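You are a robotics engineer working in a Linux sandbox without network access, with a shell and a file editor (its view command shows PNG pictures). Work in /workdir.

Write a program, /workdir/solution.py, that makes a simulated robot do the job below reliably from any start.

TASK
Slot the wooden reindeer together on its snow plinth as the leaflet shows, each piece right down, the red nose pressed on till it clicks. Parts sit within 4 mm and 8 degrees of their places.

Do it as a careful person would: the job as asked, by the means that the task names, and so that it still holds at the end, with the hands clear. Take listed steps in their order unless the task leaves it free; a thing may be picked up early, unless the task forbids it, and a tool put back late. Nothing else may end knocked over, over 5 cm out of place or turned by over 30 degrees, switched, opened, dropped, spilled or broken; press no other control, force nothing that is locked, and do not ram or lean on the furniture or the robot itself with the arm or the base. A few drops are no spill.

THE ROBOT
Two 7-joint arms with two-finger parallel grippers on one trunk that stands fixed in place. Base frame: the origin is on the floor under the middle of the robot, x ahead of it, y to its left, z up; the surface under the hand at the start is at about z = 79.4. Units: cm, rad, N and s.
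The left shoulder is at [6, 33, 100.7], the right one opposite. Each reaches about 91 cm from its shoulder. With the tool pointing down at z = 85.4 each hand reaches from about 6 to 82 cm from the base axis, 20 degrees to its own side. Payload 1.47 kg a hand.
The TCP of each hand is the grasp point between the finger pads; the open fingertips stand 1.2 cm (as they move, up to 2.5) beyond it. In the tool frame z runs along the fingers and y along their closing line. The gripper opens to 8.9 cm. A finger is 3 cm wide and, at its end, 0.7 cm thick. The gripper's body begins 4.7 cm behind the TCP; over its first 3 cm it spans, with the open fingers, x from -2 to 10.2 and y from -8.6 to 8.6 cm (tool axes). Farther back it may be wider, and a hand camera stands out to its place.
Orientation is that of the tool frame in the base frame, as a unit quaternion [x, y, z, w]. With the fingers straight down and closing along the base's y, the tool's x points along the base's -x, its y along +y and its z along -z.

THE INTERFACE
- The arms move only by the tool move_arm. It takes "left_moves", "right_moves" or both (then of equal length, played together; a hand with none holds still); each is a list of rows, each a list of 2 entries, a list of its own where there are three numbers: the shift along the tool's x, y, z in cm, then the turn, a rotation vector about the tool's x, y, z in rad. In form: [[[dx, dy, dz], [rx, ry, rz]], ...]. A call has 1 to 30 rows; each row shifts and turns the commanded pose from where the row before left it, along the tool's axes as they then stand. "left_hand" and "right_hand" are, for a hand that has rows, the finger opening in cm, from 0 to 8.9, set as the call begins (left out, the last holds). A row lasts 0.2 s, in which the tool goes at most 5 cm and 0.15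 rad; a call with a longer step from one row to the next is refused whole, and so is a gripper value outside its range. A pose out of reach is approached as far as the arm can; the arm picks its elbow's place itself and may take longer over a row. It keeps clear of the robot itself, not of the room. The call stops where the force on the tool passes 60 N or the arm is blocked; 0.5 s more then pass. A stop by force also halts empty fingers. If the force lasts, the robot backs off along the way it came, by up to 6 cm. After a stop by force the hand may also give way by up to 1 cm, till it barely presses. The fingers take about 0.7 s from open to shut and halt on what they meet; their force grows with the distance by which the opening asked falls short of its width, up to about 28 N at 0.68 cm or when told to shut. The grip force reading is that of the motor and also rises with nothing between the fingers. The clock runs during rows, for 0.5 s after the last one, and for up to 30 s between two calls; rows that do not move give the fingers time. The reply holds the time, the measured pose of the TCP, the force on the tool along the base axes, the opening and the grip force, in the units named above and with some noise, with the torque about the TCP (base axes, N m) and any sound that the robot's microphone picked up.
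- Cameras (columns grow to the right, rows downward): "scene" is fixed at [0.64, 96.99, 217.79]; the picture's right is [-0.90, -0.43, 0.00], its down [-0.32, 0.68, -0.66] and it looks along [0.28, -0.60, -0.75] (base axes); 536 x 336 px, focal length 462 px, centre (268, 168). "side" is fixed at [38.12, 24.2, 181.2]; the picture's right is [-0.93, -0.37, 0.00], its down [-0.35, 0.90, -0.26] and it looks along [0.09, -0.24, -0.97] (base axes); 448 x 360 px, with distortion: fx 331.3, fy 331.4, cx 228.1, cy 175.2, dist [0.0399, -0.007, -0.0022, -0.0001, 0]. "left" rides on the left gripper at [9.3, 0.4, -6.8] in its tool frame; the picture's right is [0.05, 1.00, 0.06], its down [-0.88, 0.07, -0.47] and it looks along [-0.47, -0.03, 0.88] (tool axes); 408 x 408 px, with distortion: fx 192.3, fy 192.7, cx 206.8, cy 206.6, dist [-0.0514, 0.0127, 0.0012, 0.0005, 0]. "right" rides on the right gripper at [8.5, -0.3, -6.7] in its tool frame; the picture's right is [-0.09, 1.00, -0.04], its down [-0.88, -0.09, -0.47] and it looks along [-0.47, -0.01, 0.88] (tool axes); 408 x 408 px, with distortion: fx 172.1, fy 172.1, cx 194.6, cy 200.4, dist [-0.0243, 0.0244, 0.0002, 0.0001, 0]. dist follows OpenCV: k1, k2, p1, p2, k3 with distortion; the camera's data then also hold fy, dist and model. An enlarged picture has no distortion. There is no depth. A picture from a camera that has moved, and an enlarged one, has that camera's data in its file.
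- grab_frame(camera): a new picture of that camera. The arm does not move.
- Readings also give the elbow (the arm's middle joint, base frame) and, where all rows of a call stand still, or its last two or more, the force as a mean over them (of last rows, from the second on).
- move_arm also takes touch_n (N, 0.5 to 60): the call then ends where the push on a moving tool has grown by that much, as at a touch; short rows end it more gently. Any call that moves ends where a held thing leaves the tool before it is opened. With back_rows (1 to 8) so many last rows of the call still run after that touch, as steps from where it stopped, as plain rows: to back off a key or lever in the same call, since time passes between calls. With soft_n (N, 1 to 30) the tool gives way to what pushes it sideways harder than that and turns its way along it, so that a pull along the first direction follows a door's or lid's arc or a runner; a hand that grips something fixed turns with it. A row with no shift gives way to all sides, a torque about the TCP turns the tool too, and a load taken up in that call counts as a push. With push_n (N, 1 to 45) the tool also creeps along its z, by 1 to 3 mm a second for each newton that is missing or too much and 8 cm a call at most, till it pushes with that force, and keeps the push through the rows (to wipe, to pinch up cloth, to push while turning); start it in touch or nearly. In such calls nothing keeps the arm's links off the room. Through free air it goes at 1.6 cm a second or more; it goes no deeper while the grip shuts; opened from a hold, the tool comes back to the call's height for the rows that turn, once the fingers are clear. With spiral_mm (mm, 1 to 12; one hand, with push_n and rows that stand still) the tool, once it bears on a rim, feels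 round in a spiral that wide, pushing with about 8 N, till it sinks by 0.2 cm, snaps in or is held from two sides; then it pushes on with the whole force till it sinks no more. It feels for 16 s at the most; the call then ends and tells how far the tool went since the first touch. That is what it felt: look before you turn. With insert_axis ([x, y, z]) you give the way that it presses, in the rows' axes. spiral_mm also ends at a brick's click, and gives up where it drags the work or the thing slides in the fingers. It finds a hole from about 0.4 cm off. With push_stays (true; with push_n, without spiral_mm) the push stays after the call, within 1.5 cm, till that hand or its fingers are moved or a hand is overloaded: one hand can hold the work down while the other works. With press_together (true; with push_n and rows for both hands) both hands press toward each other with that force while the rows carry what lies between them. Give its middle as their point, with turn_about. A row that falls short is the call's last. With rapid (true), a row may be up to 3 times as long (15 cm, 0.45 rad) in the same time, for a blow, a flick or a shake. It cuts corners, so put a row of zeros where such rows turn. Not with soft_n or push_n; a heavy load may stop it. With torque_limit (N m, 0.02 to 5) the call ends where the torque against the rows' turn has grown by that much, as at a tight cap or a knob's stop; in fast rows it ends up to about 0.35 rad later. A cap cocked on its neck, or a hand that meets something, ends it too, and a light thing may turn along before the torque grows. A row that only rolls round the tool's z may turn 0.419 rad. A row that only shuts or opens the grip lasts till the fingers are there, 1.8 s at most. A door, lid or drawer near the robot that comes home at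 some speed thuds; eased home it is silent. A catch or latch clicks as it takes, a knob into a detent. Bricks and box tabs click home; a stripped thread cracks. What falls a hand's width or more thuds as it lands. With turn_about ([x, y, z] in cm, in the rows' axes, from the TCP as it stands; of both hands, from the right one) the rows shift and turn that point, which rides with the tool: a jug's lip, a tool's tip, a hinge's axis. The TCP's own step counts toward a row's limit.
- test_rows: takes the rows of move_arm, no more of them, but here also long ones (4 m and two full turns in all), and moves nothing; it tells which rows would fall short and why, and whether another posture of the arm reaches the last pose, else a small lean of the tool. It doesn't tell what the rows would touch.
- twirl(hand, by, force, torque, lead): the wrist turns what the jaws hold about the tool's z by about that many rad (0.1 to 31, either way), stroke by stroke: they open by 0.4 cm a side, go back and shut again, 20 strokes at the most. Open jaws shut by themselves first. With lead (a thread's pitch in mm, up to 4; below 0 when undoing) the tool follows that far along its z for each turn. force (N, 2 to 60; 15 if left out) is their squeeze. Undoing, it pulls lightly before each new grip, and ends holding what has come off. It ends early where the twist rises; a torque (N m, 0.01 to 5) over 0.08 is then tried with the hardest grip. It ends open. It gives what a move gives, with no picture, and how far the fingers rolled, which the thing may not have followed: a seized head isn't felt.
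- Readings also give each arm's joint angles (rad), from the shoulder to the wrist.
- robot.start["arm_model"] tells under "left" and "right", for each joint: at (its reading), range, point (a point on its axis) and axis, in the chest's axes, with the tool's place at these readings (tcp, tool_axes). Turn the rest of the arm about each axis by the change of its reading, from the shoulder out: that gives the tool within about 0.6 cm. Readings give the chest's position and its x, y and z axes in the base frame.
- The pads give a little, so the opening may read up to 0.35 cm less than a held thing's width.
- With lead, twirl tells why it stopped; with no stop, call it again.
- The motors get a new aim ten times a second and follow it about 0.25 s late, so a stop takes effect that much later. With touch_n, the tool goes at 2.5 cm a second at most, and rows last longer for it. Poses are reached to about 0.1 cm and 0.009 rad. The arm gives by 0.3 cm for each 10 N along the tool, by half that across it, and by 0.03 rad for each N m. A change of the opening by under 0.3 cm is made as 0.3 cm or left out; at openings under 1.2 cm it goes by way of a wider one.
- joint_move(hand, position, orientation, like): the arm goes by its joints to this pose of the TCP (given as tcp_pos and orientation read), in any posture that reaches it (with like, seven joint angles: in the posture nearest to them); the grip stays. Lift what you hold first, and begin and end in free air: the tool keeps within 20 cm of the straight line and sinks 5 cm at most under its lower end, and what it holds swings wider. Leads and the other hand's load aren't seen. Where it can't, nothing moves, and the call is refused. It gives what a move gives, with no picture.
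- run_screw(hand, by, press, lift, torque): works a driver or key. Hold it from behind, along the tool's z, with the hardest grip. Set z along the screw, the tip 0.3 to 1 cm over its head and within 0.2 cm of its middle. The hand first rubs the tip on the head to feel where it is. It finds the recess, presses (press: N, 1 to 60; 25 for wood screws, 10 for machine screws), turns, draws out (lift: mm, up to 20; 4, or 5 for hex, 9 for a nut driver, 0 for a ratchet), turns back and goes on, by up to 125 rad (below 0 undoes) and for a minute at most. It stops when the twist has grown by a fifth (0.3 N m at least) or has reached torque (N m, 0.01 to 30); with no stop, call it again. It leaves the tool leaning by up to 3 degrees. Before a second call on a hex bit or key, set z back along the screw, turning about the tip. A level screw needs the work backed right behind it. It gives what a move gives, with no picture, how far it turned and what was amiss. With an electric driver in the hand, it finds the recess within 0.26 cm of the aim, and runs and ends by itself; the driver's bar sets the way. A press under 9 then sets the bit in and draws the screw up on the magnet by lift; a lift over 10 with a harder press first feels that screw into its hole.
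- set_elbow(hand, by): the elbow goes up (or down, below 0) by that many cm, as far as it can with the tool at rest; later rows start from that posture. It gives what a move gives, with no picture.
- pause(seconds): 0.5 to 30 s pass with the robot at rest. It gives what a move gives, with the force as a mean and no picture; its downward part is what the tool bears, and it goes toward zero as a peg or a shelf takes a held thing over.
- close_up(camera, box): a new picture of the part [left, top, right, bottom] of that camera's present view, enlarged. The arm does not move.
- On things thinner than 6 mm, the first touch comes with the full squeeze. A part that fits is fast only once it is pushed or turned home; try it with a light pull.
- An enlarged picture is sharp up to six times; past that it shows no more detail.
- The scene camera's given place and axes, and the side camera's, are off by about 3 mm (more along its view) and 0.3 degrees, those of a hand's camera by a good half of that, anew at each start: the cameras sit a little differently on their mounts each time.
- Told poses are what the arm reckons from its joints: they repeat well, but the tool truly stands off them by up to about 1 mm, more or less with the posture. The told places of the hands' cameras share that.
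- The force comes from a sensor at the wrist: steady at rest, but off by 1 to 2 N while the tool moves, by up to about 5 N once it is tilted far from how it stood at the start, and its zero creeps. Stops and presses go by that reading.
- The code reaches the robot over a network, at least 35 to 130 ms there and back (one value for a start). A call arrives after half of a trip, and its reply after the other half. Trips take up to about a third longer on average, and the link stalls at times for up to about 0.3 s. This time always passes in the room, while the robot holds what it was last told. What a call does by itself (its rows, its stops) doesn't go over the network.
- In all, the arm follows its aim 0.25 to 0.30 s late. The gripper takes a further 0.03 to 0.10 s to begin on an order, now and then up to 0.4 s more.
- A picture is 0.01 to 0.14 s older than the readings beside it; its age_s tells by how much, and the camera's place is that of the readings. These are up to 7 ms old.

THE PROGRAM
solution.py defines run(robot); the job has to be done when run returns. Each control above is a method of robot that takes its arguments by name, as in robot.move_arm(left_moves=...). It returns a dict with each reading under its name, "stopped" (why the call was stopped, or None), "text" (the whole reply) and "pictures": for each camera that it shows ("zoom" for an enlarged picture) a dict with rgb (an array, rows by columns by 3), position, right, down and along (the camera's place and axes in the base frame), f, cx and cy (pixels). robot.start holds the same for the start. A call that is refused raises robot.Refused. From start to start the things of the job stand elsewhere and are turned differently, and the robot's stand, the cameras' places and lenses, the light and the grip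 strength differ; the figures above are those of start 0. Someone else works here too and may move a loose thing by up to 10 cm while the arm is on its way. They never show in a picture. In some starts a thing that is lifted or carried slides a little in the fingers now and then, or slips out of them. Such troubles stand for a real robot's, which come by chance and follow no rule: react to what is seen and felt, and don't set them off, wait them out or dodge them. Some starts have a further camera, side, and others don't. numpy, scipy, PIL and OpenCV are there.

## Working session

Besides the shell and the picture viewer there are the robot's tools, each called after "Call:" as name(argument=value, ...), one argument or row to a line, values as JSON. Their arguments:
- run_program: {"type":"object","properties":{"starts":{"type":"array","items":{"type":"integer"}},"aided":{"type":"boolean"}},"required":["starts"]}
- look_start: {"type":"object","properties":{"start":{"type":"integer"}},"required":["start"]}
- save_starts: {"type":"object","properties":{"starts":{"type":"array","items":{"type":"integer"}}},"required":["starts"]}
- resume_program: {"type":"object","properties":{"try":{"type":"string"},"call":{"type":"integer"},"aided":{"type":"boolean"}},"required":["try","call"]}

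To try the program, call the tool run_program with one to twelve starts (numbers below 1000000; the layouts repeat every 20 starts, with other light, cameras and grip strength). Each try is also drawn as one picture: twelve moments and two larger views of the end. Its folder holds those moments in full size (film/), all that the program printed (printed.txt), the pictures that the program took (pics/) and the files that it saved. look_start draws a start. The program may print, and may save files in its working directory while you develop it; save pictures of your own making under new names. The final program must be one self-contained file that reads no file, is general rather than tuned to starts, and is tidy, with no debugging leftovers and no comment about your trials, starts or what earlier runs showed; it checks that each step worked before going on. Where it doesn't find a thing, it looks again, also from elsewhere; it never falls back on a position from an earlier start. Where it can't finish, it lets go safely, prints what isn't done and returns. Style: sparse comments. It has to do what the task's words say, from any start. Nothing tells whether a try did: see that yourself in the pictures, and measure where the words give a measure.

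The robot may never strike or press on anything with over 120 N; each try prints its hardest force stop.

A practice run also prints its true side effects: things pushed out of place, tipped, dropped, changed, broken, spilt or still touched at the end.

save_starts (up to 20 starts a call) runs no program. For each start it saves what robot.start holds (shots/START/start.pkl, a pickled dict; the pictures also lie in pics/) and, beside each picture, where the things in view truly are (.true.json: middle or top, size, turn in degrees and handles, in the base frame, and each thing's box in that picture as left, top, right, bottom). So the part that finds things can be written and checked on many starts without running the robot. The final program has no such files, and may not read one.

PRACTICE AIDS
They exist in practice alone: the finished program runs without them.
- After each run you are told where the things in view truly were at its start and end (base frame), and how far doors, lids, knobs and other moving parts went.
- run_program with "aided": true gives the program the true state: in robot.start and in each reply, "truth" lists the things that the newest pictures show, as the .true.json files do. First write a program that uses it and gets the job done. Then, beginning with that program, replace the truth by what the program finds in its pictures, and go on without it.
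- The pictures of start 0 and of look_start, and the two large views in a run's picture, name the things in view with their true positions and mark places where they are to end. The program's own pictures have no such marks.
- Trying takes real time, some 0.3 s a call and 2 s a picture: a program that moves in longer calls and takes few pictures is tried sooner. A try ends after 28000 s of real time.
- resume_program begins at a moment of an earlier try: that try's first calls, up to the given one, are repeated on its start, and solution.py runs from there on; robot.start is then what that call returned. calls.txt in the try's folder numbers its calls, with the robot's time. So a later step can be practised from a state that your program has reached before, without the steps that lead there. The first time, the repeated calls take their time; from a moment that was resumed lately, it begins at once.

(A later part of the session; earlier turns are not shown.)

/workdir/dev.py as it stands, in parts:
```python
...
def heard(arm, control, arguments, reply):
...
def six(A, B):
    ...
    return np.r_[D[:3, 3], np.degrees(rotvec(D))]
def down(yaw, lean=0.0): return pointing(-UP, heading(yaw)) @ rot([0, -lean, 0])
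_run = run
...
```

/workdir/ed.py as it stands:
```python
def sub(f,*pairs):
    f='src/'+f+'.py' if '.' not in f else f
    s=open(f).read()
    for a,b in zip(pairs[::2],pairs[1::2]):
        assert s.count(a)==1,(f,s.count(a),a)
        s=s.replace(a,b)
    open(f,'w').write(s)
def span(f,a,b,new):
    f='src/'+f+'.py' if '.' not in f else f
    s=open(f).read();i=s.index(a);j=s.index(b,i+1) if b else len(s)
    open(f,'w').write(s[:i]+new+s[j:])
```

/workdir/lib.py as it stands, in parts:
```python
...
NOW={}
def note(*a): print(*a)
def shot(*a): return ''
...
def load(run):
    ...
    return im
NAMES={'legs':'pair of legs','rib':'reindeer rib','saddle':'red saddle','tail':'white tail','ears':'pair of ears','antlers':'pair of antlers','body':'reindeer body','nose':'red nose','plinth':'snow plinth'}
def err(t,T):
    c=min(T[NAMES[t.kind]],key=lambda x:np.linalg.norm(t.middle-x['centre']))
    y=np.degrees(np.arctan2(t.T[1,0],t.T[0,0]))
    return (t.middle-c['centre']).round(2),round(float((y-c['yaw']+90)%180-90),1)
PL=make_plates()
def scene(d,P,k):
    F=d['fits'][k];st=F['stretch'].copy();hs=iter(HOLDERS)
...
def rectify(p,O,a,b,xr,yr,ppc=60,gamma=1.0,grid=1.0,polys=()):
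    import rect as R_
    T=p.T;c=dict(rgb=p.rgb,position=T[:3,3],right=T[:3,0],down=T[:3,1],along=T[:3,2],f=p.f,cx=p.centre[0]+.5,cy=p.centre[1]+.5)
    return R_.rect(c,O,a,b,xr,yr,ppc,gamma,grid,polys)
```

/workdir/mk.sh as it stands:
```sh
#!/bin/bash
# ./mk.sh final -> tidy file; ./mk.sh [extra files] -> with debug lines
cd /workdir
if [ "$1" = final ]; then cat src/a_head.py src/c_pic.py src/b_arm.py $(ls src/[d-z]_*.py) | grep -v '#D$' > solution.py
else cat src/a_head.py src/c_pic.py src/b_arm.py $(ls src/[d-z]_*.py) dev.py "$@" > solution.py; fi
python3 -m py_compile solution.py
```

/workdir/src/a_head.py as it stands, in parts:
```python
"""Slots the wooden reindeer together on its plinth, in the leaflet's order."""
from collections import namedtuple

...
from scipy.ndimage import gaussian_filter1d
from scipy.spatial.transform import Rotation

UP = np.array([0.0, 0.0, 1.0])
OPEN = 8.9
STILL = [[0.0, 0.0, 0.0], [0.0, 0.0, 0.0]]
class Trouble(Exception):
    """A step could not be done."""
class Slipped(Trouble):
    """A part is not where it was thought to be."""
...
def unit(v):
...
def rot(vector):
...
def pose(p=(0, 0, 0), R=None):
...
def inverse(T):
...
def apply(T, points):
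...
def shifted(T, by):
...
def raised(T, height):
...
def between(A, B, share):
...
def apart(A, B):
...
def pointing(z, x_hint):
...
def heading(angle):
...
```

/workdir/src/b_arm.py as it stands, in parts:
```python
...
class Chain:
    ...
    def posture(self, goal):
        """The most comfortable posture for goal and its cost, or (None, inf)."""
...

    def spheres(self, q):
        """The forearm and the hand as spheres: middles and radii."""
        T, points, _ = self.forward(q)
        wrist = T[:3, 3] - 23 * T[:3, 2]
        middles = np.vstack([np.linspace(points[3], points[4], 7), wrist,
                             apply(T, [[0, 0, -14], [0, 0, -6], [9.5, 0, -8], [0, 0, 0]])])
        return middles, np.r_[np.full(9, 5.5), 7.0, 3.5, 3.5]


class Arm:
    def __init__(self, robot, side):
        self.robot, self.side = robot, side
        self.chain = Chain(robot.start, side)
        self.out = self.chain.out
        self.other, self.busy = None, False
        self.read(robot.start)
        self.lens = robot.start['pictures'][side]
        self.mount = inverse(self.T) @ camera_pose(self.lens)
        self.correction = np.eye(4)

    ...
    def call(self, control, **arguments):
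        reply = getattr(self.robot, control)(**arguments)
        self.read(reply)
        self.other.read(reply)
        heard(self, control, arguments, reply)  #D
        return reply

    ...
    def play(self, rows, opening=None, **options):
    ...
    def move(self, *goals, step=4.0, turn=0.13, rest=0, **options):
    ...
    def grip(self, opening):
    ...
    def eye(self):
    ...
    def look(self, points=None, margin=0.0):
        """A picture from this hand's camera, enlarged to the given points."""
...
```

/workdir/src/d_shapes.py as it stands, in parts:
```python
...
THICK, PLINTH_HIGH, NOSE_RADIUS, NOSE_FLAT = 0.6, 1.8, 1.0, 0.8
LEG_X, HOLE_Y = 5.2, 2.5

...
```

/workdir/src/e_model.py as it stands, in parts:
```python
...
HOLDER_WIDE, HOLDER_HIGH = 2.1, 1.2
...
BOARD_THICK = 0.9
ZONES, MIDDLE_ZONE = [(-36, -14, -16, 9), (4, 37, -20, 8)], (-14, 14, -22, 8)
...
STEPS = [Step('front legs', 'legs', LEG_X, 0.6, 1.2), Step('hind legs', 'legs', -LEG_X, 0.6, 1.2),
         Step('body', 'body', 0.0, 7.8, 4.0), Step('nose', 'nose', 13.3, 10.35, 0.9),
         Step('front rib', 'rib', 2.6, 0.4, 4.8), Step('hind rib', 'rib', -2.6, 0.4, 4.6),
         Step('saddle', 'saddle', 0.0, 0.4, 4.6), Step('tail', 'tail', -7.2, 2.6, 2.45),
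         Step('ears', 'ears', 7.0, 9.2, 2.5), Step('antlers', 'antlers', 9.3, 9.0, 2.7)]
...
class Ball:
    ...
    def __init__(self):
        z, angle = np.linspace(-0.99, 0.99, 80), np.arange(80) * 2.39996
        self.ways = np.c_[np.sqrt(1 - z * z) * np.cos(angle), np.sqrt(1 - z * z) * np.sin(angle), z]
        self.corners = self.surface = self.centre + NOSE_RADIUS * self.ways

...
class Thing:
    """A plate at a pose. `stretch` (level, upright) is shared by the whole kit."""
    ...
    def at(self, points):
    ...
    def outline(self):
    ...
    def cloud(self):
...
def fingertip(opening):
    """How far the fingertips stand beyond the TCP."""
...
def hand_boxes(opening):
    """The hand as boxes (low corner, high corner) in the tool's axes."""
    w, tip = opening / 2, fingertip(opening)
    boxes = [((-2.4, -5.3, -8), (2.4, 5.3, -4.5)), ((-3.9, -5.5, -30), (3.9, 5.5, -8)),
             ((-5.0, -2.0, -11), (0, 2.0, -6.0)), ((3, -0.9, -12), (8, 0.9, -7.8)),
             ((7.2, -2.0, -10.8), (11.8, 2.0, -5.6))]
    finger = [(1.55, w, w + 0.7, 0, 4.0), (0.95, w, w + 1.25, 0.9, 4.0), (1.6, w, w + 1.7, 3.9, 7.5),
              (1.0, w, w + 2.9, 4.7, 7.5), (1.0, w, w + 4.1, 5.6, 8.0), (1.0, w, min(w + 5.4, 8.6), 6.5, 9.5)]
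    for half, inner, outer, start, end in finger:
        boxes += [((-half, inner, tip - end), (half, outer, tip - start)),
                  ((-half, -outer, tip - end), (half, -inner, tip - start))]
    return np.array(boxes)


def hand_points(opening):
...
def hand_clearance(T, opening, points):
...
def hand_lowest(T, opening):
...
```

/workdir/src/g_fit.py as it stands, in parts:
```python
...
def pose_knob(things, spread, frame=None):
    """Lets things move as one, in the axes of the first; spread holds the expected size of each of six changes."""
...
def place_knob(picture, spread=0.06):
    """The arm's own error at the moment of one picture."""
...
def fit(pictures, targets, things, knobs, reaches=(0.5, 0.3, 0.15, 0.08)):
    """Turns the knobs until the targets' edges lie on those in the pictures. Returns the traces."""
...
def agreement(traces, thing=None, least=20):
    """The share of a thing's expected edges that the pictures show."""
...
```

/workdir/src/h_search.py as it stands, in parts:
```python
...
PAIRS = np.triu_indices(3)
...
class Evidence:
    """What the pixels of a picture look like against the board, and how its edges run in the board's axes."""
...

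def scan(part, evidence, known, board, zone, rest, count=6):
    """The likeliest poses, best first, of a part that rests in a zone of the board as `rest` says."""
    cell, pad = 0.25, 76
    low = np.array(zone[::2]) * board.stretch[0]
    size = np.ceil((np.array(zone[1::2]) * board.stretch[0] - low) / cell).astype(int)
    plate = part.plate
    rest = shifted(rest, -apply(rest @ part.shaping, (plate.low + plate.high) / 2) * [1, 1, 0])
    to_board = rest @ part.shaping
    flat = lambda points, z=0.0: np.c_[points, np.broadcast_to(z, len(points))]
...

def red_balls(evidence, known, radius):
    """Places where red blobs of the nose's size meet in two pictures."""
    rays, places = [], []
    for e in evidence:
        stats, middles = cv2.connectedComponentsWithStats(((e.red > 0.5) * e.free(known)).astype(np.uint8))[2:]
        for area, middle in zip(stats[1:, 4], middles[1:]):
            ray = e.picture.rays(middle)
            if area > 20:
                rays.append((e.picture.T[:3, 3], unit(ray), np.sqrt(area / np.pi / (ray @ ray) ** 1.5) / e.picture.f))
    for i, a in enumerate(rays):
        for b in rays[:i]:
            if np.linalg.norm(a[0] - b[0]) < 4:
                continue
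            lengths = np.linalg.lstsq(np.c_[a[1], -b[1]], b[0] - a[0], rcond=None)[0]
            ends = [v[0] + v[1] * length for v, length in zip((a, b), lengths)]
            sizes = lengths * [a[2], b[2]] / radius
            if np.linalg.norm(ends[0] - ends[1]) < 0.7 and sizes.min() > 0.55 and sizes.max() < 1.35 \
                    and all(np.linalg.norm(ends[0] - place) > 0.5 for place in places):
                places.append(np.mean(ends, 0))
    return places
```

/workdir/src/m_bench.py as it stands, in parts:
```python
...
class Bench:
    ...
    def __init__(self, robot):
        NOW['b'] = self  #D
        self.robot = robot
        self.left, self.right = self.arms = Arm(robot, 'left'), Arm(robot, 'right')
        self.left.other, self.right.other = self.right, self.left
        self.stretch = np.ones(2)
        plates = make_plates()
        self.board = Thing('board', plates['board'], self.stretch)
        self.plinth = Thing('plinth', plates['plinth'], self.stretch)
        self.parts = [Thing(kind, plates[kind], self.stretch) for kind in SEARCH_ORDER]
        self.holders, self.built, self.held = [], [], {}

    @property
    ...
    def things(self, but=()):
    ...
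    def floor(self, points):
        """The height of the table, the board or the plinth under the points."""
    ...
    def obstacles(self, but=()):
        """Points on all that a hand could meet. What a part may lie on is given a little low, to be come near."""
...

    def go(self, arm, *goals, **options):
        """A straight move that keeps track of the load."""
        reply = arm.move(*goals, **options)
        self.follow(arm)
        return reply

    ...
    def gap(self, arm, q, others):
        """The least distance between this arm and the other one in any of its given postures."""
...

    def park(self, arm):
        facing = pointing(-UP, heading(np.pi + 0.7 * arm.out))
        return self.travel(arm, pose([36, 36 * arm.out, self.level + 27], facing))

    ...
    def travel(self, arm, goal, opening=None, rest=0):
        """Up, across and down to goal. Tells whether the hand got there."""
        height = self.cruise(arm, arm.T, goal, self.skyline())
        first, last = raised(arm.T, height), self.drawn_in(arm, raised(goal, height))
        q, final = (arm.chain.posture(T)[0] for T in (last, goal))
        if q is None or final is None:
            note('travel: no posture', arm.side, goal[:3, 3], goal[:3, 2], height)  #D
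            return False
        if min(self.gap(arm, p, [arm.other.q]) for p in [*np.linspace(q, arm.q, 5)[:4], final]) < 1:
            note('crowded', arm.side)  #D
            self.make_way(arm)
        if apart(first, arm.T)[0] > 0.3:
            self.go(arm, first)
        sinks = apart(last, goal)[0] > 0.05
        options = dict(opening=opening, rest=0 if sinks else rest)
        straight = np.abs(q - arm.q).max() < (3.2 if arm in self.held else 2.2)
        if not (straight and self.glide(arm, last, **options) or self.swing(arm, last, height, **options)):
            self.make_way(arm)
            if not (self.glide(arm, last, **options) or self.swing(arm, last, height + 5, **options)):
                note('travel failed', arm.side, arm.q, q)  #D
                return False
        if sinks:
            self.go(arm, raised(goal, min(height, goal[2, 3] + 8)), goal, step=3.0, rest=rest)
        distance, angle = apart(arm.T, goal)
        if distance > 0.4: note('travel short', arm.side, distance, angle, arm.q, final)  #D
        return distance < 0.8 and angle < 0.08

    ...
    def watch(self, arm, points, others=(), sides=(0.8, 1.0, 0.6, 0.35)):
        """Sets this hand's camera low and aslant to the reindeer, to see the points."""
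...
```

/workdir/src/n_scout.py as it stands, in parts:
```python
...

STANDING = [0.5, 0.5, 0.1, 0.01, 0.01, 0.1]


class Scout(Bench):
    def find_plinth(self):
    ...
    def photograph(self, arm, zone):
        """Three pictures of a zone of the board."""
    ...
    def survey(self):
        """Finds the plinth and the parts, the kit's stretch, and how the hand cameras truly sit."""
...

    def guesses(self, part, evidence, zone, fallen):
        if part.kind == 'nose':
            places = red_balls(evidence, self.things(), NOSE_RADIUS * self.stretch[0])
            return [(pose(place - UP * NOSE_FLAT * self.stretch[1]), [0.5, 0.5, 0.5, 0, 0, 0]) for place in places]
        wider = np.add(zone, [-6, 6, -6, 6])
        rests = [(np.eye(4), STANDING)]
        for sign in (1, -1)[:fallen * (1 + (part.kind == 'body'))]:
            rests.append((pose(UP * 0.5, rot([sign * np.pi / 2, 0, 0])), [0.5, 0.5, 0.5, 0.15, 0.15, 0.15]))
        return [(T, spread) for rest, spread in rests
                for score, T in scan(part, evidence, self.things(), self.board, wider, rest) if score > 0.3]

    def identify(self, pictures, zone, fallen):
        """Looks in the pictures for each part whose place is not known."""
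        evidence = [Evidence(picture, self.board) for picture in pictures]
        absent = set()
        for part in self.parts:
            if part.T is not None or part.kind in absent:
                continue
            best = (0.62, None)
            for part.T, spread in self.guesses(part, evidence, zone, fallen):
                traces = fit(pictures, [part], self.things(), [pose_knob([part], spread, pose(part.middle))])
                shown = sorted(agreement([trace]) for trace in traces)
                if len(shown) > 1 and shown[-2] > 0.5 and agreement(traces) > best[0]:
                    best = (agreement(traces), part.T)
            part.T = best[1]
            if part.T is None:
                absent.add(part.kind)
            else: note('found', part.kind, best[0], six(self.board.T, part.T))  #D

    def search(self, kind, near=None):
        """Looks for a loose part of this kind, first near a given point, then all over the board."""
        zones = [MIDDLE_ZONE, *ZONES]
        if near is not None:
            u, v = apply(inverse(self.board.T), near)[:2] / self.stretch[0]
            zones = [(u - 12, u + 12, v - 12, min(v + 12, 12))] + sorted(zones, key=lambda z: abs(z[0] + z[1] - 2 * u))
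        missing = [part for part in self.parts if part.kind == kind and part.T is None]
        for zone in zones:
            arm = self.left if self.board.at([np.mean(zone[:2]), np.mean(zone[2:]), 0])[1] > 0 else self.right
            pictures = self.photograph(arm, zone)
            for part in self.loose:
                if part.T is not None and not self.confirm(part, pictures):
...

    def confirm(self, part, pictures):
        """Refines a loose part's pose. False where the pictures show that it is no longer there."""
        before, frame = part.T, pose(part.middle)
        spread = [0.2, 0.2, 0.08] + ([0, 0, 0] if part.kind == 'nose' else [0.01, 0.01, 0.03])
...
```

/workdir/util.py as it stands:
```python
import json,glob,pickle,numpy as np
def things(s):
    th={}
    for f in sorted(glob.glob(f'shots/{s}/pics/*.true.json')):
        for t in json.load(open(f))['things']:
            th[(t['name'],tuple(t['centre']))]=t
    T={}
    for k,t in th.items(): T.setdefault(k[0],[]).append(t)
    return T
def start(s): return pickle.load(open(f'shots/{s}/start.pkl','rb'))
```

```bash
cd /workdir && cat > n.sh <<'E'
#!/bin/bash
# n.sh run [width] : compact notes
grep -v -E " view | found " runs/$1/notes.txt | sed -E "s/array//g; s/ +/ /g; s/'//g; s/\[ /[/g; s/ \]/]/g; s/-0\. /0 /g; s/ 0\. / 0 /g; s/([ [(-])0\./\1./g; s/stopped in row/row/" | cut -c1-${2:-200}
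E
chmod +x n.sh; for s in 5 1; do echo == $s; ./n.sh 009_start$s 215 | grep -v -E "grip|plan|! .*touch"; done; echo == 12; ./n.sh 009_start12 | head -22
```

```text
== 5
 47.5 survey #0 [96.24 98.23] [(body, .93), (legs, .93), (legs, .89), (antlers, .91), (saddle, .86), (rib, .93), (rib, .88), (ears, .91), (tail, .93)] [([-.14, .07, .26]), ([-.16, .07, .08])]
 74.8 pushed [-10.84 .04 3.07 -127.19 127.16 .27]
 75.6 [([44.7, -4.5, 83.5], -99.0, 0)]
 89.7 confirm legs #1 .9 [120] [. -.03 .01 -.09 -.27 .24]
 101.2 measure legs #2 [(legs, 76, .92), (plinth, 229, .85), (legs, 227, 1.0), (plinth, 275, 1.0)] [.12 -.03 0 -.33 -.24 -.18] [([.83, .04, .07, 0 , 0 , -.07])] [-.01 .01 -.02] [.04 -.05 .16]
 103.0 measure legs #3 [(legs, 81, .89), (plinth, 165, .97), (legs, 269, 1.0), (plinth, 275, .99)] [. .01 .01 -.02 .13 -.02] [([.02, -.01, -.01, 0 , 0 , .01])] [0 -.01 -.01] [.04 -.05 .15]
 108.3 down [-.2 .1 .2] [-.01 -.01 .] [.04 -.02 .04 -.1 -.19 .13] .55
 110.0 push 15 [-2.1 3.4 15.8] [.14 -.16 .02 .02 -.3 .01]
 111.6 push 30 [-.3 3.5 22.5] [.36 -.3 -.78 -.4 -.79 .01]
 111.6 measure legs #4 [(legs, 80, .68), (plinth, 156, .96), (legs, 226, .98), (plinth, 265, 1.0)] [-.34 .11 .73 .64 2.09 .04] [([.15, .07, -.01, 0 , 0 , .11])] [0 .03 -.02] [.01 -.03 .14]
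 111.6 [([54.6, 24.9, 88.5], -98.0, 0), ([44.1, -9.7, 89.1], 172.0, 1)]
 115.6 measure legs #5 [(legs, 91, .91), (plinth, 167, .96), (legs, 253, .99), (plinth, 262, .99)] [.04 .01 .12 -.42 -.43 .02] [([.02, 0 , .01, 0 , 0 , .05])] [0 0 -.01] [.02 -.04 .14]
 115.6 SEATED legs [-.03 -.01 .07 -.17 .86 -.08]
 123.2 confirm legs #6 .87 [117] [-.11 -.09 -.02 -.11 -.05 -.06]
 135.7 measure legs #7 [(legs, 74, .91), (plinth, 177, .88), (legs, 216, .99), (plinth, 193, .98)] [-.01 0 -.15 .09 .26 -.28] [([.05, 0 , 0 , 0 , 0 , -.25])] [-.01 -.02 -.01] [.08 -.05 .13]
 137.6 measure legs #8 [(legs, 80, .88), (plinth, 165, .88), (legs, 259, 1.0), (plinth, 187, .98)] [0 -.01 .03 .02 -.2 -.03] [([-.03, -.02, 0 , 0 , 0 , -.03])] [-.01 -.03 -.01] [.05 -.02 .13]
 143.0 down [.2 -.3 .1] [-.03 -.08 .] [.09 0 .02 -.09 -.42 .02] .55
 146.1 measure legs #9 [(legs, 102, .93), (plinth, 189, .91), (legs, 257, .99), (plinth, 167, .99)] [0 -.02 .07 .2 .01 .28] [([-.04, -.05, -.03, 0 , 0 , .21])] [. 0 -.01] [.03 -.05 .12]
 146.1 SEATED legs [.03 .01 .12 .11 -.41 .08]
 153.7 crowded right
 169.3 confirm body #10 .84 [312] [.07 .11 .01 .3 .04 -.15]
 184.9 measure body #11 [(body, 116, .78), (legs, 164, .98), (legs, 93, .97), (body, 375, .83), (legs, 359, .93), (legs, 270, .99)] [.1 0 -.03 -.09 .52 .03] [([-.01, .06, -.02, .4 , -.49, .27]), ([.04, -.06, -.02, -
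 186.9 measure body #12 [(body, 116, .74), (legs, 140, .95), (legs, 97, .97), (body, 363, .85), (legs, 341, .92), (legs, 256, .99)] [-.04 0 . -.06 .11 -.12] [([.01, .01, -.02, .11, -.05, .11]), ([0 , -.01, -.02, -.1
 194.6 down [-.1 .1 .7] [.09 -.03 .02] [-.07 .07 .05 -.04 .47 -.1] .55
 198.1 measure body #13 [(body, 261, .92), (legs, 182, .92), (legs, 118, .95), (body, 429, .74), (legs, 261, .9), (legs, 199, .96)] [.07 -.04 .02 0 -.36 .01] [([.02, .01, .01, .02, .04, .09]), ([0 , 0 , .01, -.04, -
 198.1 SEATED body [0 .01 .06 .01 .12 -.14]
 198.1 crowded left
 211.9 confirm nose #14 .96 [48] [.02 -.26 .04 0 . .]
 217.2 crowded right
 229.7 measure nose #15 [(nose, 34, .88), (body, 74, .95), (nose, 14, .7), (body, 158, .96)] [.02 -.07 -.01 0 . -.] [([.06, -.01, .06, -.13, .18, .01])] [. .01 -.01] [-.03 -.04 -.04]
 231.6 measure nose #16 [(nose, 32, .88), (body, 66, .95), (nose, 14, .7), (body, 155, .95)] [-.03 -.01 .02 0 0 -.] [([.01, -.03, .03, -.06, .09, .02])] [.01 .01 -.01] [-.04 -.07 -.02]
 236.3 first touch [.04 0 .19 .09 .04 .25]
 236.3 measure nose #17 [(nose, 32, .88), (body, 57, .95), (nose, 14, .7), (body, 133, .98)] [. -.01 -.02 0 . .] [([-.12, .01, 0 , -.14, .27, .02])] [. 0 .] [-.03 -.1 -.03]
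 238.3 push 3 [-.2 -1.1 2.8] [.02 -.11 .18 -.25 -.19 -.26] 
 238.3 measure nose #18 [(nose, 32, .91), (body, 58, .95), (nose, 14, .7), (body, 132, .99)] [.01 -.01 .02 0 0 .] [([-.01, 0 , .03, -.09, .32, .01])] [. .01 -.01] [-.03 -.1 -.01]
 238.3 [([43.0, -17.5, 102.2], 173.0, 0)] [([44.4, -7.4, 96.8], -98.0, 1)] [([44.8, -4.7, 83.5], -98.0, 0)]
 240.2 ! right move_arm [-.5 -2.1 5.3] heard: snap
 240.2 push 6 [-.5 -2.1 5.3] [-.05 -.15 .09 -.5 -.19 -.27] -48.79, 124.5]|right joints allow a turn about the tools z of: [4.014, -2.967]|chest position: [-.01, .0, 100.69]|chest axes: [[1.0, .0, .0001], [.0, 1.0, .
 240.2 measure nose #19 [(nose, 34, .91), (body, 58, .95), (nose, 15, .75), (body, 132, .97)] [.02 .04 -.01 0 0 .] [([-.06, -.03, .01, -.03, .28, -.05])] [. 0 .] [-.03 -.09 -.03]
 240.2 [([43.0, -17.5, 102.1], 173.0, 1)] [([44.4, -7.4, 96.8], -98.0, 1)] [([44.8, -4.7, 83.5], -98.0, 0)]
 242.2 push 10 [-.5 -3.4 8.6] [.08 -.08 .02 -.77 -.38 -.29] 
 242.2 measure nose #20 [(nose, 34, .97), (body, 56, .95), (nose, 14, .7), (body, 131, .93)] [-.04 -.04 .02 0 . .] [([-.07, 0 , .02, -.09, .39, .06])] [. 0 -.] [-.02 -.1 -.01]
 242.2 [([43.1, -17.5, 102.0], 173.0, 1)] [([44.4, -7.3, 96.8], -98.0, 2)] [([44.8, -4.5, 83.5], -98.0, 0)]
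 244.2 push 15 [-.3 -2.6 6.4] [. -.17 -1. -1.17 -.31 -.35] 
 244.2 measure nose #21 [(nose, 29, .86), (body, 56, .77), (nose, 10, .5), (body, 113, .5)] [.03 .04 .09 0 0 .] [([-.1 , -.03, -.17, .13, .68, .35])] [. 0 .01] [0 -.1 .13]
 244.2 [([43.0, -17.5, 100.9], 173.0, 8)] [([44.4, -6.8, 97.0], -97.0, 9)] [([45.0, -2.6, 83.5], -98.0, 0)]
 246.2 push 20 [-.9 -3.8 12.] [.04 -.06 -1.81 -1.75 -.42 -.68] 
 246.2 measure nose #22 [(nose, 26, .81), (body, 81, .58), (body, 108, .35)] [-.03 -.05 -.03 0 0 .] [([-.09, .03, -.13, -.04, .39, -.1])] [0 0 .01] [.02 -.05 .13]
 246.2 [([43.1, -17.5, 99.7], 173.0, 15)] [([44.5, -6.3, 97.1], -98.0, 15)] [([45.2, -.9, 83.5], -98.0, 0)]
 248.2 push 26 [-.4 -2.9 7.5] [.02 -.27 -3.63 -2.24 -.23 -.59] 
 248.2 measure nose #23 [(nose, 14, .45), (body, 124, .43), (nose, 7, .35), (body, 112, .04)] [.01 -.02 .09 0 0 -.] [([.07, -.12, .03, -.37, .13, .12])] [.01 .01 -.01] [-.08 -.07 .01]
 248.2 [([43.1, -17.5, 97.8], 174.0, 29)] [([44.5, -6.1, 97.9], -97.0, 29)] [([45.5, 2.4, 85.8], -97.0, 13)]
 252.5 measure nose #24 [(nose, 31, .0), (body, 69, .22), (nose, 21, .0), (body, 144, .0)] [.01 0 0 0 0 -.] [([-.04, -.15, -.01, .45, -.05, -.25])] [.01 0 .] [0 0 -.]
 252.5 SEATED nose [.35 -.25 -3.55 -2.32 -.15 -.45]
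== 1
 59.7 survey #0 [97.29 91.58] [(body, .93), (legs, .91), (legs, .93), (antlers, .91), (saddle, .83), (rib, .91), (rib, .89), (ears, .88), (tail, .94)] [([-.06, -.07, -.26]), ([.02, .3 , -.14])]
 87.8 pushed [-10.89 .09 3.01 -126.99 127.24 .17]
 88.8 [([55.3, -3.1, 73.5], -104.0, 0)]
 100.4 confirm legs #1 .83 [127] [.03 .05 .01 -.04 .23 .35]
 111.6 measure legs #2 [(legs, 84, .94), (plinth, 198, .91), (legs, 220, 1.0), (plinth, 302, .99)] [-.01 .02 .04 -.13 -.37 -.43] [([.86, 0 , .04, 0 , 0 , -.02])] [-.01 -.02 -.] [.11 .04 -.05]
 113.4 measure legs #3 [(legs, 90, .89), (plinth, 158, .99), (legs, 275, 1.0), (plinth, 284, 1.0)] [.02 .01 0 . .06 -.04] [([.03, .02, -.01, 0 , 0 , -.06])] [-.01 -.01 .01] [.11 .01 -.06]
 119.0 down [.1 -.6 .] [.05 .06 .01] [.03 -.06 .04 -.27 -.28 -.43] .6
 120.6 push 15 [-2.1 2.3 15.4] [.16 -.15 .01 -.29 -.17 -.43]
 122.2 push 30 [-4.1 5. 28.9] [.5 -.32 -.04 -.31 -.86 -.19]
 122.2 measure legs #4 [(legs, 91, .75), (plinth, 173, .95), (legs, 255, .99), (plinth, 269, 1.0)] [-.2 .14 .08 .84 1.07 .07] [([.15, .23, -.03, 0 , 0 , .06])] [-.02 .01 .01] [.07 .03 -.08]
 122.2 [([68.8, 27.5, 78.1], 6.0, 0), ([54.4, -8.3, 78.7], -14.0, 0)]
 126.3 measure legs #5 [(legs, 117, .87), (plinth, 173, .95), (legs, 262, .99), (plinth, 265, 1.0)] [.08 .02 .01 -.36 -.09 .38] [([.02, .06, .01, 0 , 0 , -.])] [-.02 0 .] [.12 .01 -.08]
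 126.3 SEATED legs [.07 .01 .07 .16 .11 .21]
 126.3 crowded right
 141.3 confirm legs #6 .84 [128] [-.05 .04 -.01 .56 -.03 .03]
 152.8 measure legs #7 [(legs, 85, .92), (plinth, 185, .91), (legs, 221, 1.0), (plinth, 182, .99)] [.03 -.01 -.08 -.03 .09 -.3] [([.01, .03, -.02, 0 , 0 , .22])] [-.01 .01 .01] [.12 -.01 -.06]
 154.7 measure legs #8 [(legs, 89, .88), (plinth, 171, .95), (legs, 273, 1.0), (plinth, 173, .99)] [.02 0 .02 .05 0 -.12] [([. , .01, 0 , 0 , 0 , .])] [-.01 .02 .] [.13 -.03 -.06]
 160.1 down [.4 -.7 .1] [.07 .09 -.01] [.1 -.07 .04 -.09 -.23 -.07] .6
 163.2 measure legs #9 [(legs, 113, .9), (plinth, 168, .95), (legs, 261, 1.0), (plinth, 152, .99)] [.01 .05 .07 .44 .06 -.04] [([0 , .09, 0 , 0 , 0 , -.14])] [-.01 0 .] [.1 -.05 -.05]
 163.2 SEATED legs [.01 -.02 .12 .35 -.17 .03]
 178.1 confirm body #10 .84 [337] [-.02 .1 0 -.19 .02 .04]
 188.3 measure body #11 [(body, 126, .81), (legs, 138, .94), (legs, 61, .92), (body, 377, .84), (legs, 344, .92), (legs, 288, .95)] [-.02 .02 -.14 -.25 .22 -.19] [([.02, -.05, -.01, .15, .19, -.06]), ([-.07, .02, 0 
 190.3 measure body #12 [(body, 130, .83), (legs, 141, .97), (legs, 63, .92), (body, 370, .82), (legs, 326, .92), (legs, 276, .99)] [-.01 0 .01 -.14 -.05 -.07] [([.01, 0 , -.01, .09, .11, .03]), ([-.02, .01, 0 , 0 ,
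 197.9 down [-.2 .1 .] [. .03 .] [-.04 .02 .06 .16 .14 -.13] .6
 201.0 measure body #13 [(body, 282, .93), (legs, 139, .93), (legs, 70, .93), (body, 435, .74), (legs, 243, .88), (legs, 212, .97)] [.02 .01 -.01 -.35 -.12 -.07] [([.01, .03, .02, 0 , .04, .15]), ([.02, .02, 0 , .04
 201.0 SEATED body [0 -.01 .04 -.06 .03 -.01]
 201.0 crowded left
 210.4 crowded right
 219.5 confirm nose #14 .96 [48] [-.01 .04 -.03 0 . .]
 237.1 measure nose #15 [(nose, 34, .85), (body, 75, .95), (nose, 14, .7), (body, 161, .96)] [.05 -.02 -.12 0 . -.] [([.08, 0 , .06, .03, .07, .03])] [0 0 -.] [.05 .1 -.03]
 238.9 measure nose #16 [(nose, 34, .79), (body, 68, .96), (nose, 15, .7), (body, 161, .96)] [.03 -.03 0 0 0 .] [([.03, .01, .02, -.03, .02, .03])] [-.01 0 -.] [.06 .06 -.01]
 243.5 first touch [.05 0 .11 .28 -.19 -.05]
 243.5 measure nose #17 [(nose, 32, .88), (body, 56, .95), (nose, 15, .65), (body, 132, .98)] [-.02 -.01 -.01 0 . .] [([-.13, .01, -.02, -.04, .37, .03])] [-.01 -.01 .01] [.06 .02 -.04]
 245.6 push 3 [-.2 -1.2 2.9] [.01 -.1 .08 -.27 -.09 -.33] 
 245.6 measure nose #18 [(nose, 34, .79), (body, 57, .95), (nose, 15, .75), (body, 135, .96)] [.03 .02 -.01 0 0 .] [([-.07, .01, 0 , -.06, .49, .04])] [-.01 -.01 .] [.07 .02 -.04]
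 245.6 [([52.6, -16.0, 90.9], -32.0, 0)] [([55.1, -5.9, 85.9], -104.0, 2)] [([55.7, -3.1, 73.5], -104.0, 0)]
 247.5 push 6 [-.3 -1.6 4.4] [-.01 -.14 -.04 -.83 -.25 -.37] bow: [23.11, -46.61, 120.9]|right joints allow a turn about the tools z of: [3.84, -2.793]|chest position: [-.01, -.02, 100.7]|chest axes: [[1.0, .0, .000
 247.5 measure nose #19 [(nose, 34, .85), (body, 59, .95), (nose, 15, .75), (body, 138, .87)] [-.01 .04 0 0 0 .] [([-.05, 0 , -.01, -.07, .43, -.17])] [-.01 -.01 .01] [.1 .01 -.05]
 247.5 [([52.6, -16.1, 90.6], -32.0, 0)] [([55.1, -5.9, 86.0], -104.0, 3)] [([55.8, -2.9, 73.5], -104.0, 0)]
 249.5 push 10 [-.1 -1.3 4.] [.05 -.05 -.75 -1.26 -.31 -.2] 
 249.5 measure nose #20 [(nose, 28, .93), (body, 60, .88), (nose, 12, .4), (body, 125, .49)] [-.01 -.04 -.01 0 . .] [([-.05, 0 , -.11, -.01, .53, .03])] [-.01 0 .01] [.11 -.04 .13]
 249.5 [([52.6, -16.0, 89.8], -32.0, 0)] [([55.2, -5.5, 86.1], -104.0, 8)] [([56.1, -1.5, 73.5], -104.0, 0)]
 251.6 push 15 [-.8 -2.7 9.2] [.06 -.05 -1.55 -1.7 -.4 -.22] 
 251.6 measure nose #21 [(nose, 27, .85), (body, 90, .64), (nose, 6, .2), (body, 108, .42)] [-.01 .03 .07 0 . .] [([-.02, -.01, -.16, .08, .78, .21])] [0 0 .01] [.07 -.08 .23]
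 251.6 [([52.7, -16.0, 88.8], -32.0, 2)] [([55.3, -5.2, 86.2], -104.0, 14)] [([56.4, -.3, 73.5], -104.0, 0)]
 253.7 ! right move_arm [.1 -.3 -1.] heard: snap, thud | stops so far: 1, the hardest at 60 N | row 5 (right hand): the force on the tool passed its limit at 60 N (the readings are from after the stop); the commande
 253.7 push 20 [.1 -.3 -1.] [.15 .06 -2.22 -2.26 -.21 -.59] 
 253.7 measure nose #22 [(body, 88, .18), (body, 115, .0)] [. 0 . 0 0 -.] [([-.03, .2 , 0 , -.51, -.07, .51])] [-.01 0 .] [0 0 .]
 253.7 [([52.2, -18.4, 90.6], -30.0, 35)] [([55.0, -7.4, 92.3], -105.0, 35)] [([65.8, 11.1, 78.4], -161.0, 53)]
 255.7 ! right move_arm [.2 .3 -.8] heard: thud | stops so far: 1, the hardest at 60 N
 255.7 push 26 [.2 .3 -.8] [-.18 -.02 -5.19 -2.18 -.71 -.95] 
 255.7 measure nose #23 [(body, 132, .39), (body, 106, .16)] [. 0 . 0 . -.] [([.13, -.16, 0 , -.47, .35, .12])] [. 0 -.] [.13 .08 .02]
 255.7 [([52.2, -18.3, 87.7], -30.0, 35)] [([55.0, -7.3, 89.3], -104.0, 35)] [([73.6, 17.7, 73.9], -162.0, 8)]
 257.3 ! right move_arm [. .1 .] heard: thud, thud | stops so far: 1, the hardest at 60 N
 259.1 measure nose #24 [(nose, 29, .0), (body, 66, .0), (nose, 27, .0), (body, 133, .11)] [-.02 0 0 0 0 .] [([-.04, .04, 0 , -.09, -.12, .07])] [. 0 -.] [-.05 -.03 -.01]
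 259.1 SEATED nose [-.16 .08 -5.15 -2.41 -1.28 -1.14]
== 12
 46.8 survey #0 [100.89 96.35] [(body, .92), (legs, .88), (legs, .89), (antlers, .91), (saddle, .85), (rib, .91), (rib, .89), (ears, .87), (tail, .88)] [([-.1 , -.11, .19]), ([.17, -.01, -.3])]
 75.3 pushed [-11.5 -.03 3.17 127.33 -126.89 .16]
 76.1 [([48.4, -16.1, 81.5], -99.0, 0)]
 76.1 plan legs left .77 .5 tip [.33 0 8.13] [.25 0 -.97] 2.0 2.0 [-.91 -.34 -.24] [.22 .09 -.97] [-.96 .15 -.25] [.25 -.04 -.97]
 90.3 confirm legs #1 .83 [150] [.01 .12 .01 .18 .24 1.74]
 95.1 grip .6 [-.1 .1 -.7] [.03 .02 -.08 .21 -.25 .05]
 98.0 ! left move_arm [-.3 0 -.6] heard: thud | row 3 (left hand): the held thing left the tool; the commanded pose is now the measured one
 98.0 the legs slipped out of the fingers
 98.0 plan legs left .35 .29 tip [. 0 7.81] [. 0 -1.] 2.0 2.0 [-.98 -.22 .] [0 0 -1.] [-.99 .16 -.] [. 0 -1.]
 112.4 confirm legs #2 .82 [131] [.13 .06 -.01 .14 .05 -.09]
 117.2 grip .6 [.2 0 .1] [.03 .01 -.01 -.21 -.27 .37]
 122.4 ! left move_arm [.1 -.1 -.4] heard: thud | row 7 (left hand): the held thing left the tool; the commanded pose is now the measured one
 122.4 the legs slipped out of the fingers
 122.4 Traceback (most recent call last):
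 File "solution.py", line 1470, in run
 try: _run(robot)
 ~~~~^^^^^^^
 File "solution.py", line 1504, in _run
 for step in STEPS[:4]: b.fit_part(step)
 ~~~~~~~~~~^^^^^^
 File "solution.py", line 1417, in fit_part
 arm, grasp, turn = self.plan(step, part)
```

View /workdir/runs/009_start1/film.png

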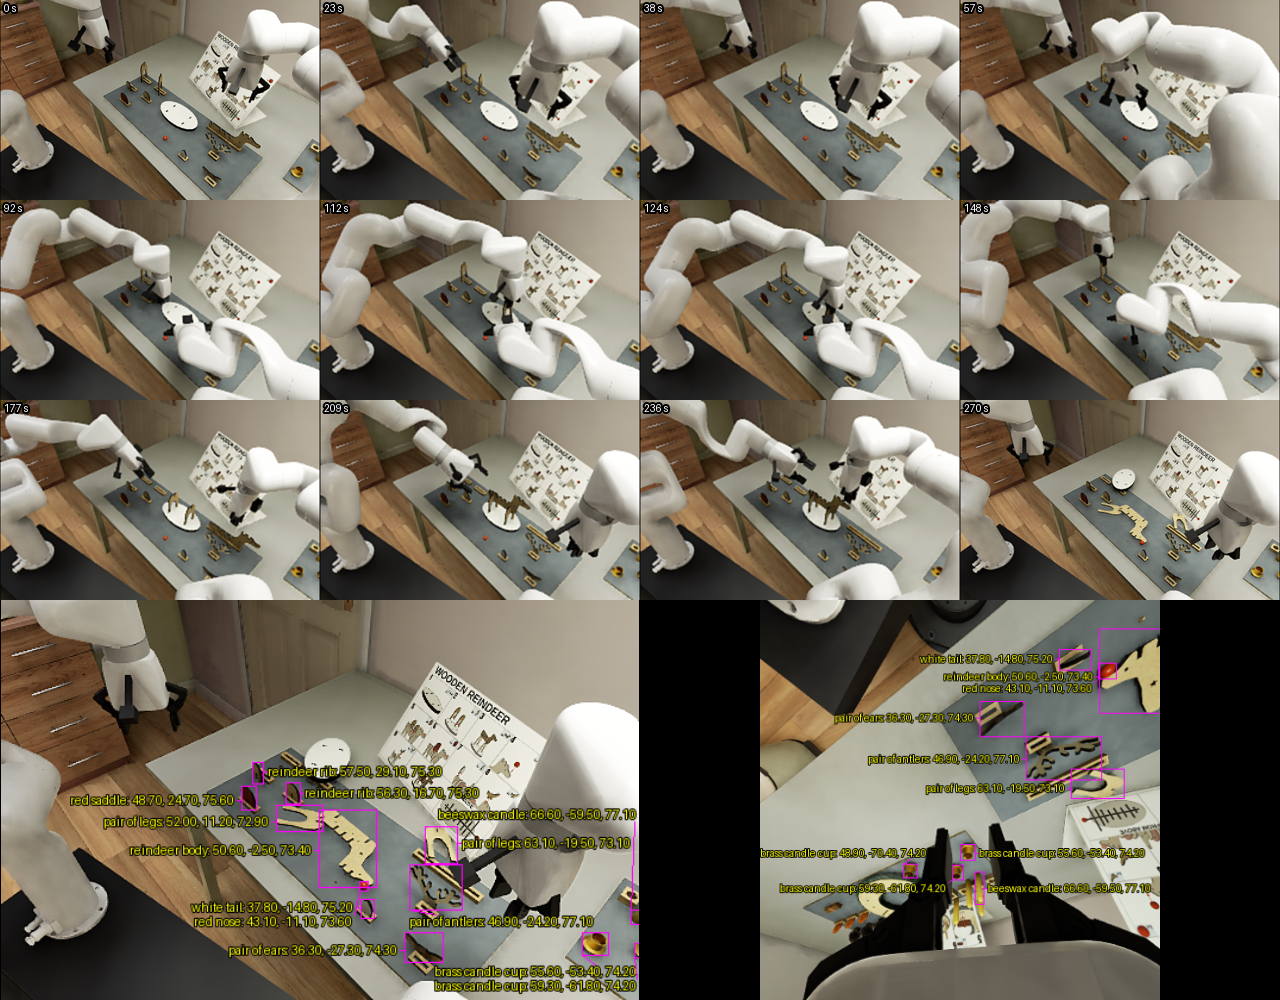

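```bash
cd /workdir && cat > src/k_grasp.py <<'E'
# ---------------------------------------------------------------- grasps

# hand: the tool's pose in the part's axes; wide and loose: the openings before the grip and after it.
Grasp = namedtuple('Grasp', 'cost by hand width wide loose')
PAD = 1.5


def face_grasps(part):
    """Grips on the two faces of a plate, with the fingers leaning in its plane."""
    cells = part.plate.area * part.stretch
    balance, width = cells[:, 0].mean(), THICK * part.stretch[0]
    grasps = []
    for lean in (0.0, 0.25, -0.25, 0.5, -0.5, 0.8, -0.8, 1.15, -1.15, 1.55, -1.55, 2.3, -2.3, np.pi):
        side, ahead = np.array([np.cos(lean), 0, np.sin(lean)]), np.array([np.sin(lean), 0, -np.cos(lean)])
        across, along = cells @ side[::2], cells @ ahead[::2]
        for offset in np.arange(np.ceil(across.min() * 3), across.max() * 3) / 3:
            under = np.abs(across - offset) < PAD
            for depth in along[under].min() + np.array([0.9, 1.3, 1.7, 2.2, 2.8, 3.5]):
                pad = cells[under & (along < depth)]
                area, lever = 0.09 * len(pad), abs(pad[:, 0].mean() - balance)
                if area < 1.5 or lever > 3.5:
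                    continue
                cost = 3 / area + 0.2 * lever / np.sqrt(pad.var(0).sum()) + 0.6 * abs(lean)
                place = offset * side + (depth - fingertip(width)) * ahead
                grasps += [Grasp(cost, 'faces', pose(place, pointing(ahead, sign * side)), width, 2.0, 1.3)
                           for sign in (-1, 1)]
    return grasps


def pinches(across, along, middle, reach):
    """Where pads that reach so far to either side of `middle` can pinch an outline: low, high, flaw."""
    away = np.abs(along - middle)
    core = np.sort(across[away < 0.6 * reach])
    for run in np.split(core, np.flatnonzero(np.diff(core) > 1.6) + 1) + [core]:
        if len(run) < 2 or not 0.9 < run[-1] - run[0] < 8.6:
            continue
        near = (across > run[0] - 1.2) & (across < run[-1] + 1.2)
        slants, touches, ends = [], [], []
        for sign, end in ((-1, run[0]), (1, run[-1])):
            out = sign * (across - end)
            most = out[near & (away < reach)].max()
            slants.append(2.5 * (out[near & (away < reach + 0.4)].max() - most))
            touches.append(along[near & (away < reach) & (out > most - 0.05)])
            ends.append(end + sign * most)
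        skew = max(0, touches[0].min() - touches[1].max(), touches[1].min() - touches[0].max()) / np.ptp(ends)
        if max(slants) < 0.3 and skew < 0.12 and np.ptp(ends) < 8.6:
            yield ends[0], ends[1], sum(slants) + 3 * skew, np.concatenate(touches).mean()


def edge_grasps(part):
    """Grips on two cut edges of a plate that lies on its side. A leaning finger grips with its corner."""
    cells = part.plate.area * part.stretch
    points = np.vstack([part.plate.points * part.stretch, cells])
    down = np.array([0, -np.sign(part.T[2, 1]), 0])
    grasps = []
    for angle in np.arange(0, np.pi - 0.01, np.pi / 18):
        closing, strip = np.array([np.cos(angle), 0, np.sin(angle)]), np.array([-np.sin(angle), 0, np.cos(angle)])
        across, along = points @ closing[::2], points @ strip[::2]
        for middle in np.arange(along.min(), along.max(), 0.3):
            for reach, leans in ((PAD - 0.2, [0.0]), (0.5, [0.45, -0.45, 0.75, -0.75])):
                for low, high, flaw, touch in set(pinches(across, along, middle, reach)):
                    width, centre = high - low, closing * (low + high) / 2
                    lever = np.linalg.norm((centre + touch * strip)[::2] - cells.mean(0))
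                    for lean in leans:
                        ahead = np.cos(lean) * down + np.sin(lean) * strip
                        side = np.cos(lean) * strip - np.sin(lean) * down
                        # the middle of the pad's rounded corner, or of its end
                        corner = centre + middle * strip + (THICK / 2 * part.stretch[0] - 0.08 - 0.35) * down
                        place = corner + np.sign(lean) * (PAD - 0.3) * side - (fingertip(width) - 0.35) * ahead
                        cost = 1.5 + 2 * flaw + 0.2 * lever + max(0, width - 7.6)
                        grasps += [Grasp(cost, 'edges', pose(place, pointing(ahead, sign * side)), width,
                                         min(width + 1.0, OPEN), min(width + 0.8, OPEN)) for sign in (-1, 1)]
    return grasps


def ball_grasps(part):
    """Grips on the nose's equator, with the fingers closing across its hole."""
    radius, grasps = NOSE_RADIUS * part.stretch[0], []
    level = np.arctan2(part.T[2, 1], part.T[2, 0])
    for spin in level + np.arange(0, 2 * np.pi - 0.01, np.pi / 8):
        for lean in np.arange(-10, 11) * np.pi / 10:
            R = rot(UP * spin) @ pointing(-UP, heading(0)) @ rot([0, lean, 0])
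            for aside in (0.0, 0.45, -0.45, 0.9, -0.9):
                place = UP * NOSE_FLAT * part.stretch[1] - R @ [aside, 0, fingertip(2 * radius) - 0.55]
                grasps.append(Grasp(1.2 * abs(lean) + 0.6 * abs(aside), 'ball', pose(place, R), 2 * radius,
                                    2 * radius + 1.2, 2 * radius + 0.8))
    return grasps


def grasps_of(part):
    if part.kind == 'nose':
        grasps = ball_grasps(part)
    else:
        flatness = abs(part.T[2, 1])
        grasps = (face_grasps(part) if flatness < 0.93 else []) + (edge_grasps(part) if flatness > 0.4 else [])
    return sorted((g for g in grasps if (part.T @ g.hand)[2, 2] < -0.35), key=lambda g: g.cost)


def way_in(T):
    """The direction, about upward, along which the open fingers come and go."""
    return unit(UP - T[2, 1] * T[:3, 1])


def room(T, opening, way, points):
    """The hand's least clearance on its way to T."""
    points = points[np.linalg.norm(points - apply(T, [2, 0, -12]), axis=1) < 28]
    least = hand_clearance(T, opening, points)
    for back in (1.0, 2.2, 3.6, 5.2, 7.5):
        if least > 0:
            least = min(least, hand_clearance(shifted(T, back * way), opening, points))
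    return least


E
python3 - <<'E'
from ed import *
span('h_search','def scan(','def red_balls','''class Scan:
    """Votes of several pictures, level by level over a zone of the board, for where one part is."""

    CELL = 0.25

    def __init__(self, part, evidence, known, board, zone):
        self.part, self.board, self.levels = part, board, {}
        self.layers = [(e.picture, e.layers(part.kind, known)) for e in evidence]
        self.low = np.array(zone[::2]) * board.stretch[0]
        self.size = np.ceil((np.array(zone[1::2]) * board.stretch[0] - self.low) / self.CELL).astype(int)
        self.pad = int(0.6 * np.linalg.norm(part.plate.high - part.plate.low) / self.CELL) + 2

    def votes(self, level):
        if level not in self.levels:
            total, corner = 0, [*(self.low - self.pad * self.CELL), level * self.CELL]
            for picture, layers in self.layers:
                K = np.array([[picture.f, 0, picture.centre[0]], [0, picture.f, picture.centre[1]], [0, 0, 1]])
                M = inverse(picture.T) @ self.board.T
                H = K @ np.column_stack([M[:3, 0] * self.CELL, M[:3, 1] * self.CELL, apply(M, corner)])
                total += np.dstack([cv2.warpPerspective(layer, H, tuple(self.size + 2 * self.pad),
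                                                        flags=cv2.INTER_LINEAR | cv2.WARP_INVERSE_MAP)
                                    for layer in layers])
            self.levels[level] = np.ascontiguousarray(np.moveaxis(total[..., :8] / (total[..., 8:] + 0.7), 2, 0))
        return self.levels[level]

    def probes(self, A):
        """Points of the part, each with the weights that it gives to the eight votes."""
        plate, upright = self.part.plate, abs(A[2, 2]) < 0.5
        top = 0.0 if upright else plate.half * np.sign(A[2, 2])
        cut, inner, rim, tangents = (v[::max(1, len(v) // n)] for v, n in (
            (plate.points[plate.normals @ A[2, :2] > 0.6], 30), (plate.inner, 30), (plate.points, 70),
            (plate.tangents, 70)))
        sides = plate.half * (-1) ** np.arange(len(rim)) if upright else np.full(len(rim), top)
        return ([((*p, 0), {0: 1 / len(cut)}) for p in cut] + [((*p, top), {1: 1 / len(inner)}) for p in inner]
                + [((*p, side), dict(enumerate(2 / len(rim) * ((2 - np.eye(3)) * np.outer(t, t))[PAIRS], 2)))
                   for p, side, t in zip(rim, sides, unit(tangents @ A[:3, :2].T))])

    def poses(self, R, height, count):
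        """The likeliest poses, with their scores, of the part tilted by R with its lowest point at this height."""
        plate, rest = self.part.plate, pose(R=R)
        middle = apply(rest @ self.part.shaping, (plate.low + plate.high) / 2)
        rest[:3, 3] = [-middle[0], -middle[1], height - apply(rest @ self.part.shaping, plate.corners)[:, 2].min()]
        A, body = rest @ self.part.shaping, self.part.kind == 'body'
        repeats = 2 if R[2, 2] > 0.99 and not body else 1
        turns = np.radians(np.arange(0, 360 / repeats, 3 if body else 5))
        spins = np.array([rot(UP * turn) for turn in turns])
        scores = np.zeros((len(turns), self.size[1], self.size[0]), np.float32)
        for point, weights in self.probes(A):
            place = apply(A, point) / self.CELL
            vote = sum(np.float32(w) * self.votes(round(place[2]))[k] for k, w in weights.items())
            for score, (i, j, _) in zip(scores, np.round(spins @ place).astype(int) + self.pad):
                score += vote[j:j + self.size[1], i:i + self.size[0]]
        found = []
        for _ in range(count):
            k, j, i = np.unravel_index(scores.argmax(), scores.shape)
            place = [*(self.low + self.CELL * np.array([i, j])), 0]
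            found.append((scores[k, j, i], self.board.T @ pose(place, spins[k]) @ rest))
            scores[np.cos((turns - turns[k]) * repeats) > 0.8, max(j - 5, 0):j + 6, max(i - 5, 0):i + 6] = -9
        return found

    def standing(self):
        return self.poses(np.eye(3), 0.0, 5)

    def lying(self):
        heights = np.array([-BOARD_THICK, 0, HOLDER_HIGH / 2, HOLDER_HIGH, PLINTH_HIGH]) * self.board.stretch[1]
        found = [v for R in self.faces() for height in heights for v in self.poses(R, height, 4)]
        return best_of(found, 10) + [v for height in heights[[0, -1]] for v in self.poses(np.eye(3), height, 2)]

    def leaning(self):
        return best_of([v for R in self.faces() for tilt in (0.25, 0.5, 0.8, 1.1, 1.35, 1.57)
                        for way in np.arange(8) * np.pi / 4 for height in (0.0, 1.5)
                        for v in self.poses(rot(tilt * heading(way)) @ R, height, 1)], 24)

    def faces(self):
        return [rot([sign * np.pi / 2, 0, 0]) for sign in (1, -1)[:1 + (self.part.kind == 'body')]]


def best_of(scored, count):
    return sorted(scored, key=lambda v: -v[0])[:count]


''')
span('n_scout','    def guesses(','    def confirm(','''    def guesses(self, part, evidence, zone, fallen):
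        """Batches of poses to try, the likeliest kind of pose first, each with how far off they may be."""
        if part.kind == 'nose':
            places = red_balls(evidence, self.things([part]), NOSE_RADIUS * self.stretch[0])
            yield [pose(place - UP * NOSE_FLAT * self.stretch[1]) for place in places], [0.5, 0.5, 0.5, 0, 0, 0]
            return
        scan = Scan(part, evidence, self.things([part]), self.board, np.add(zone, [-6, 6, -6, 6]))
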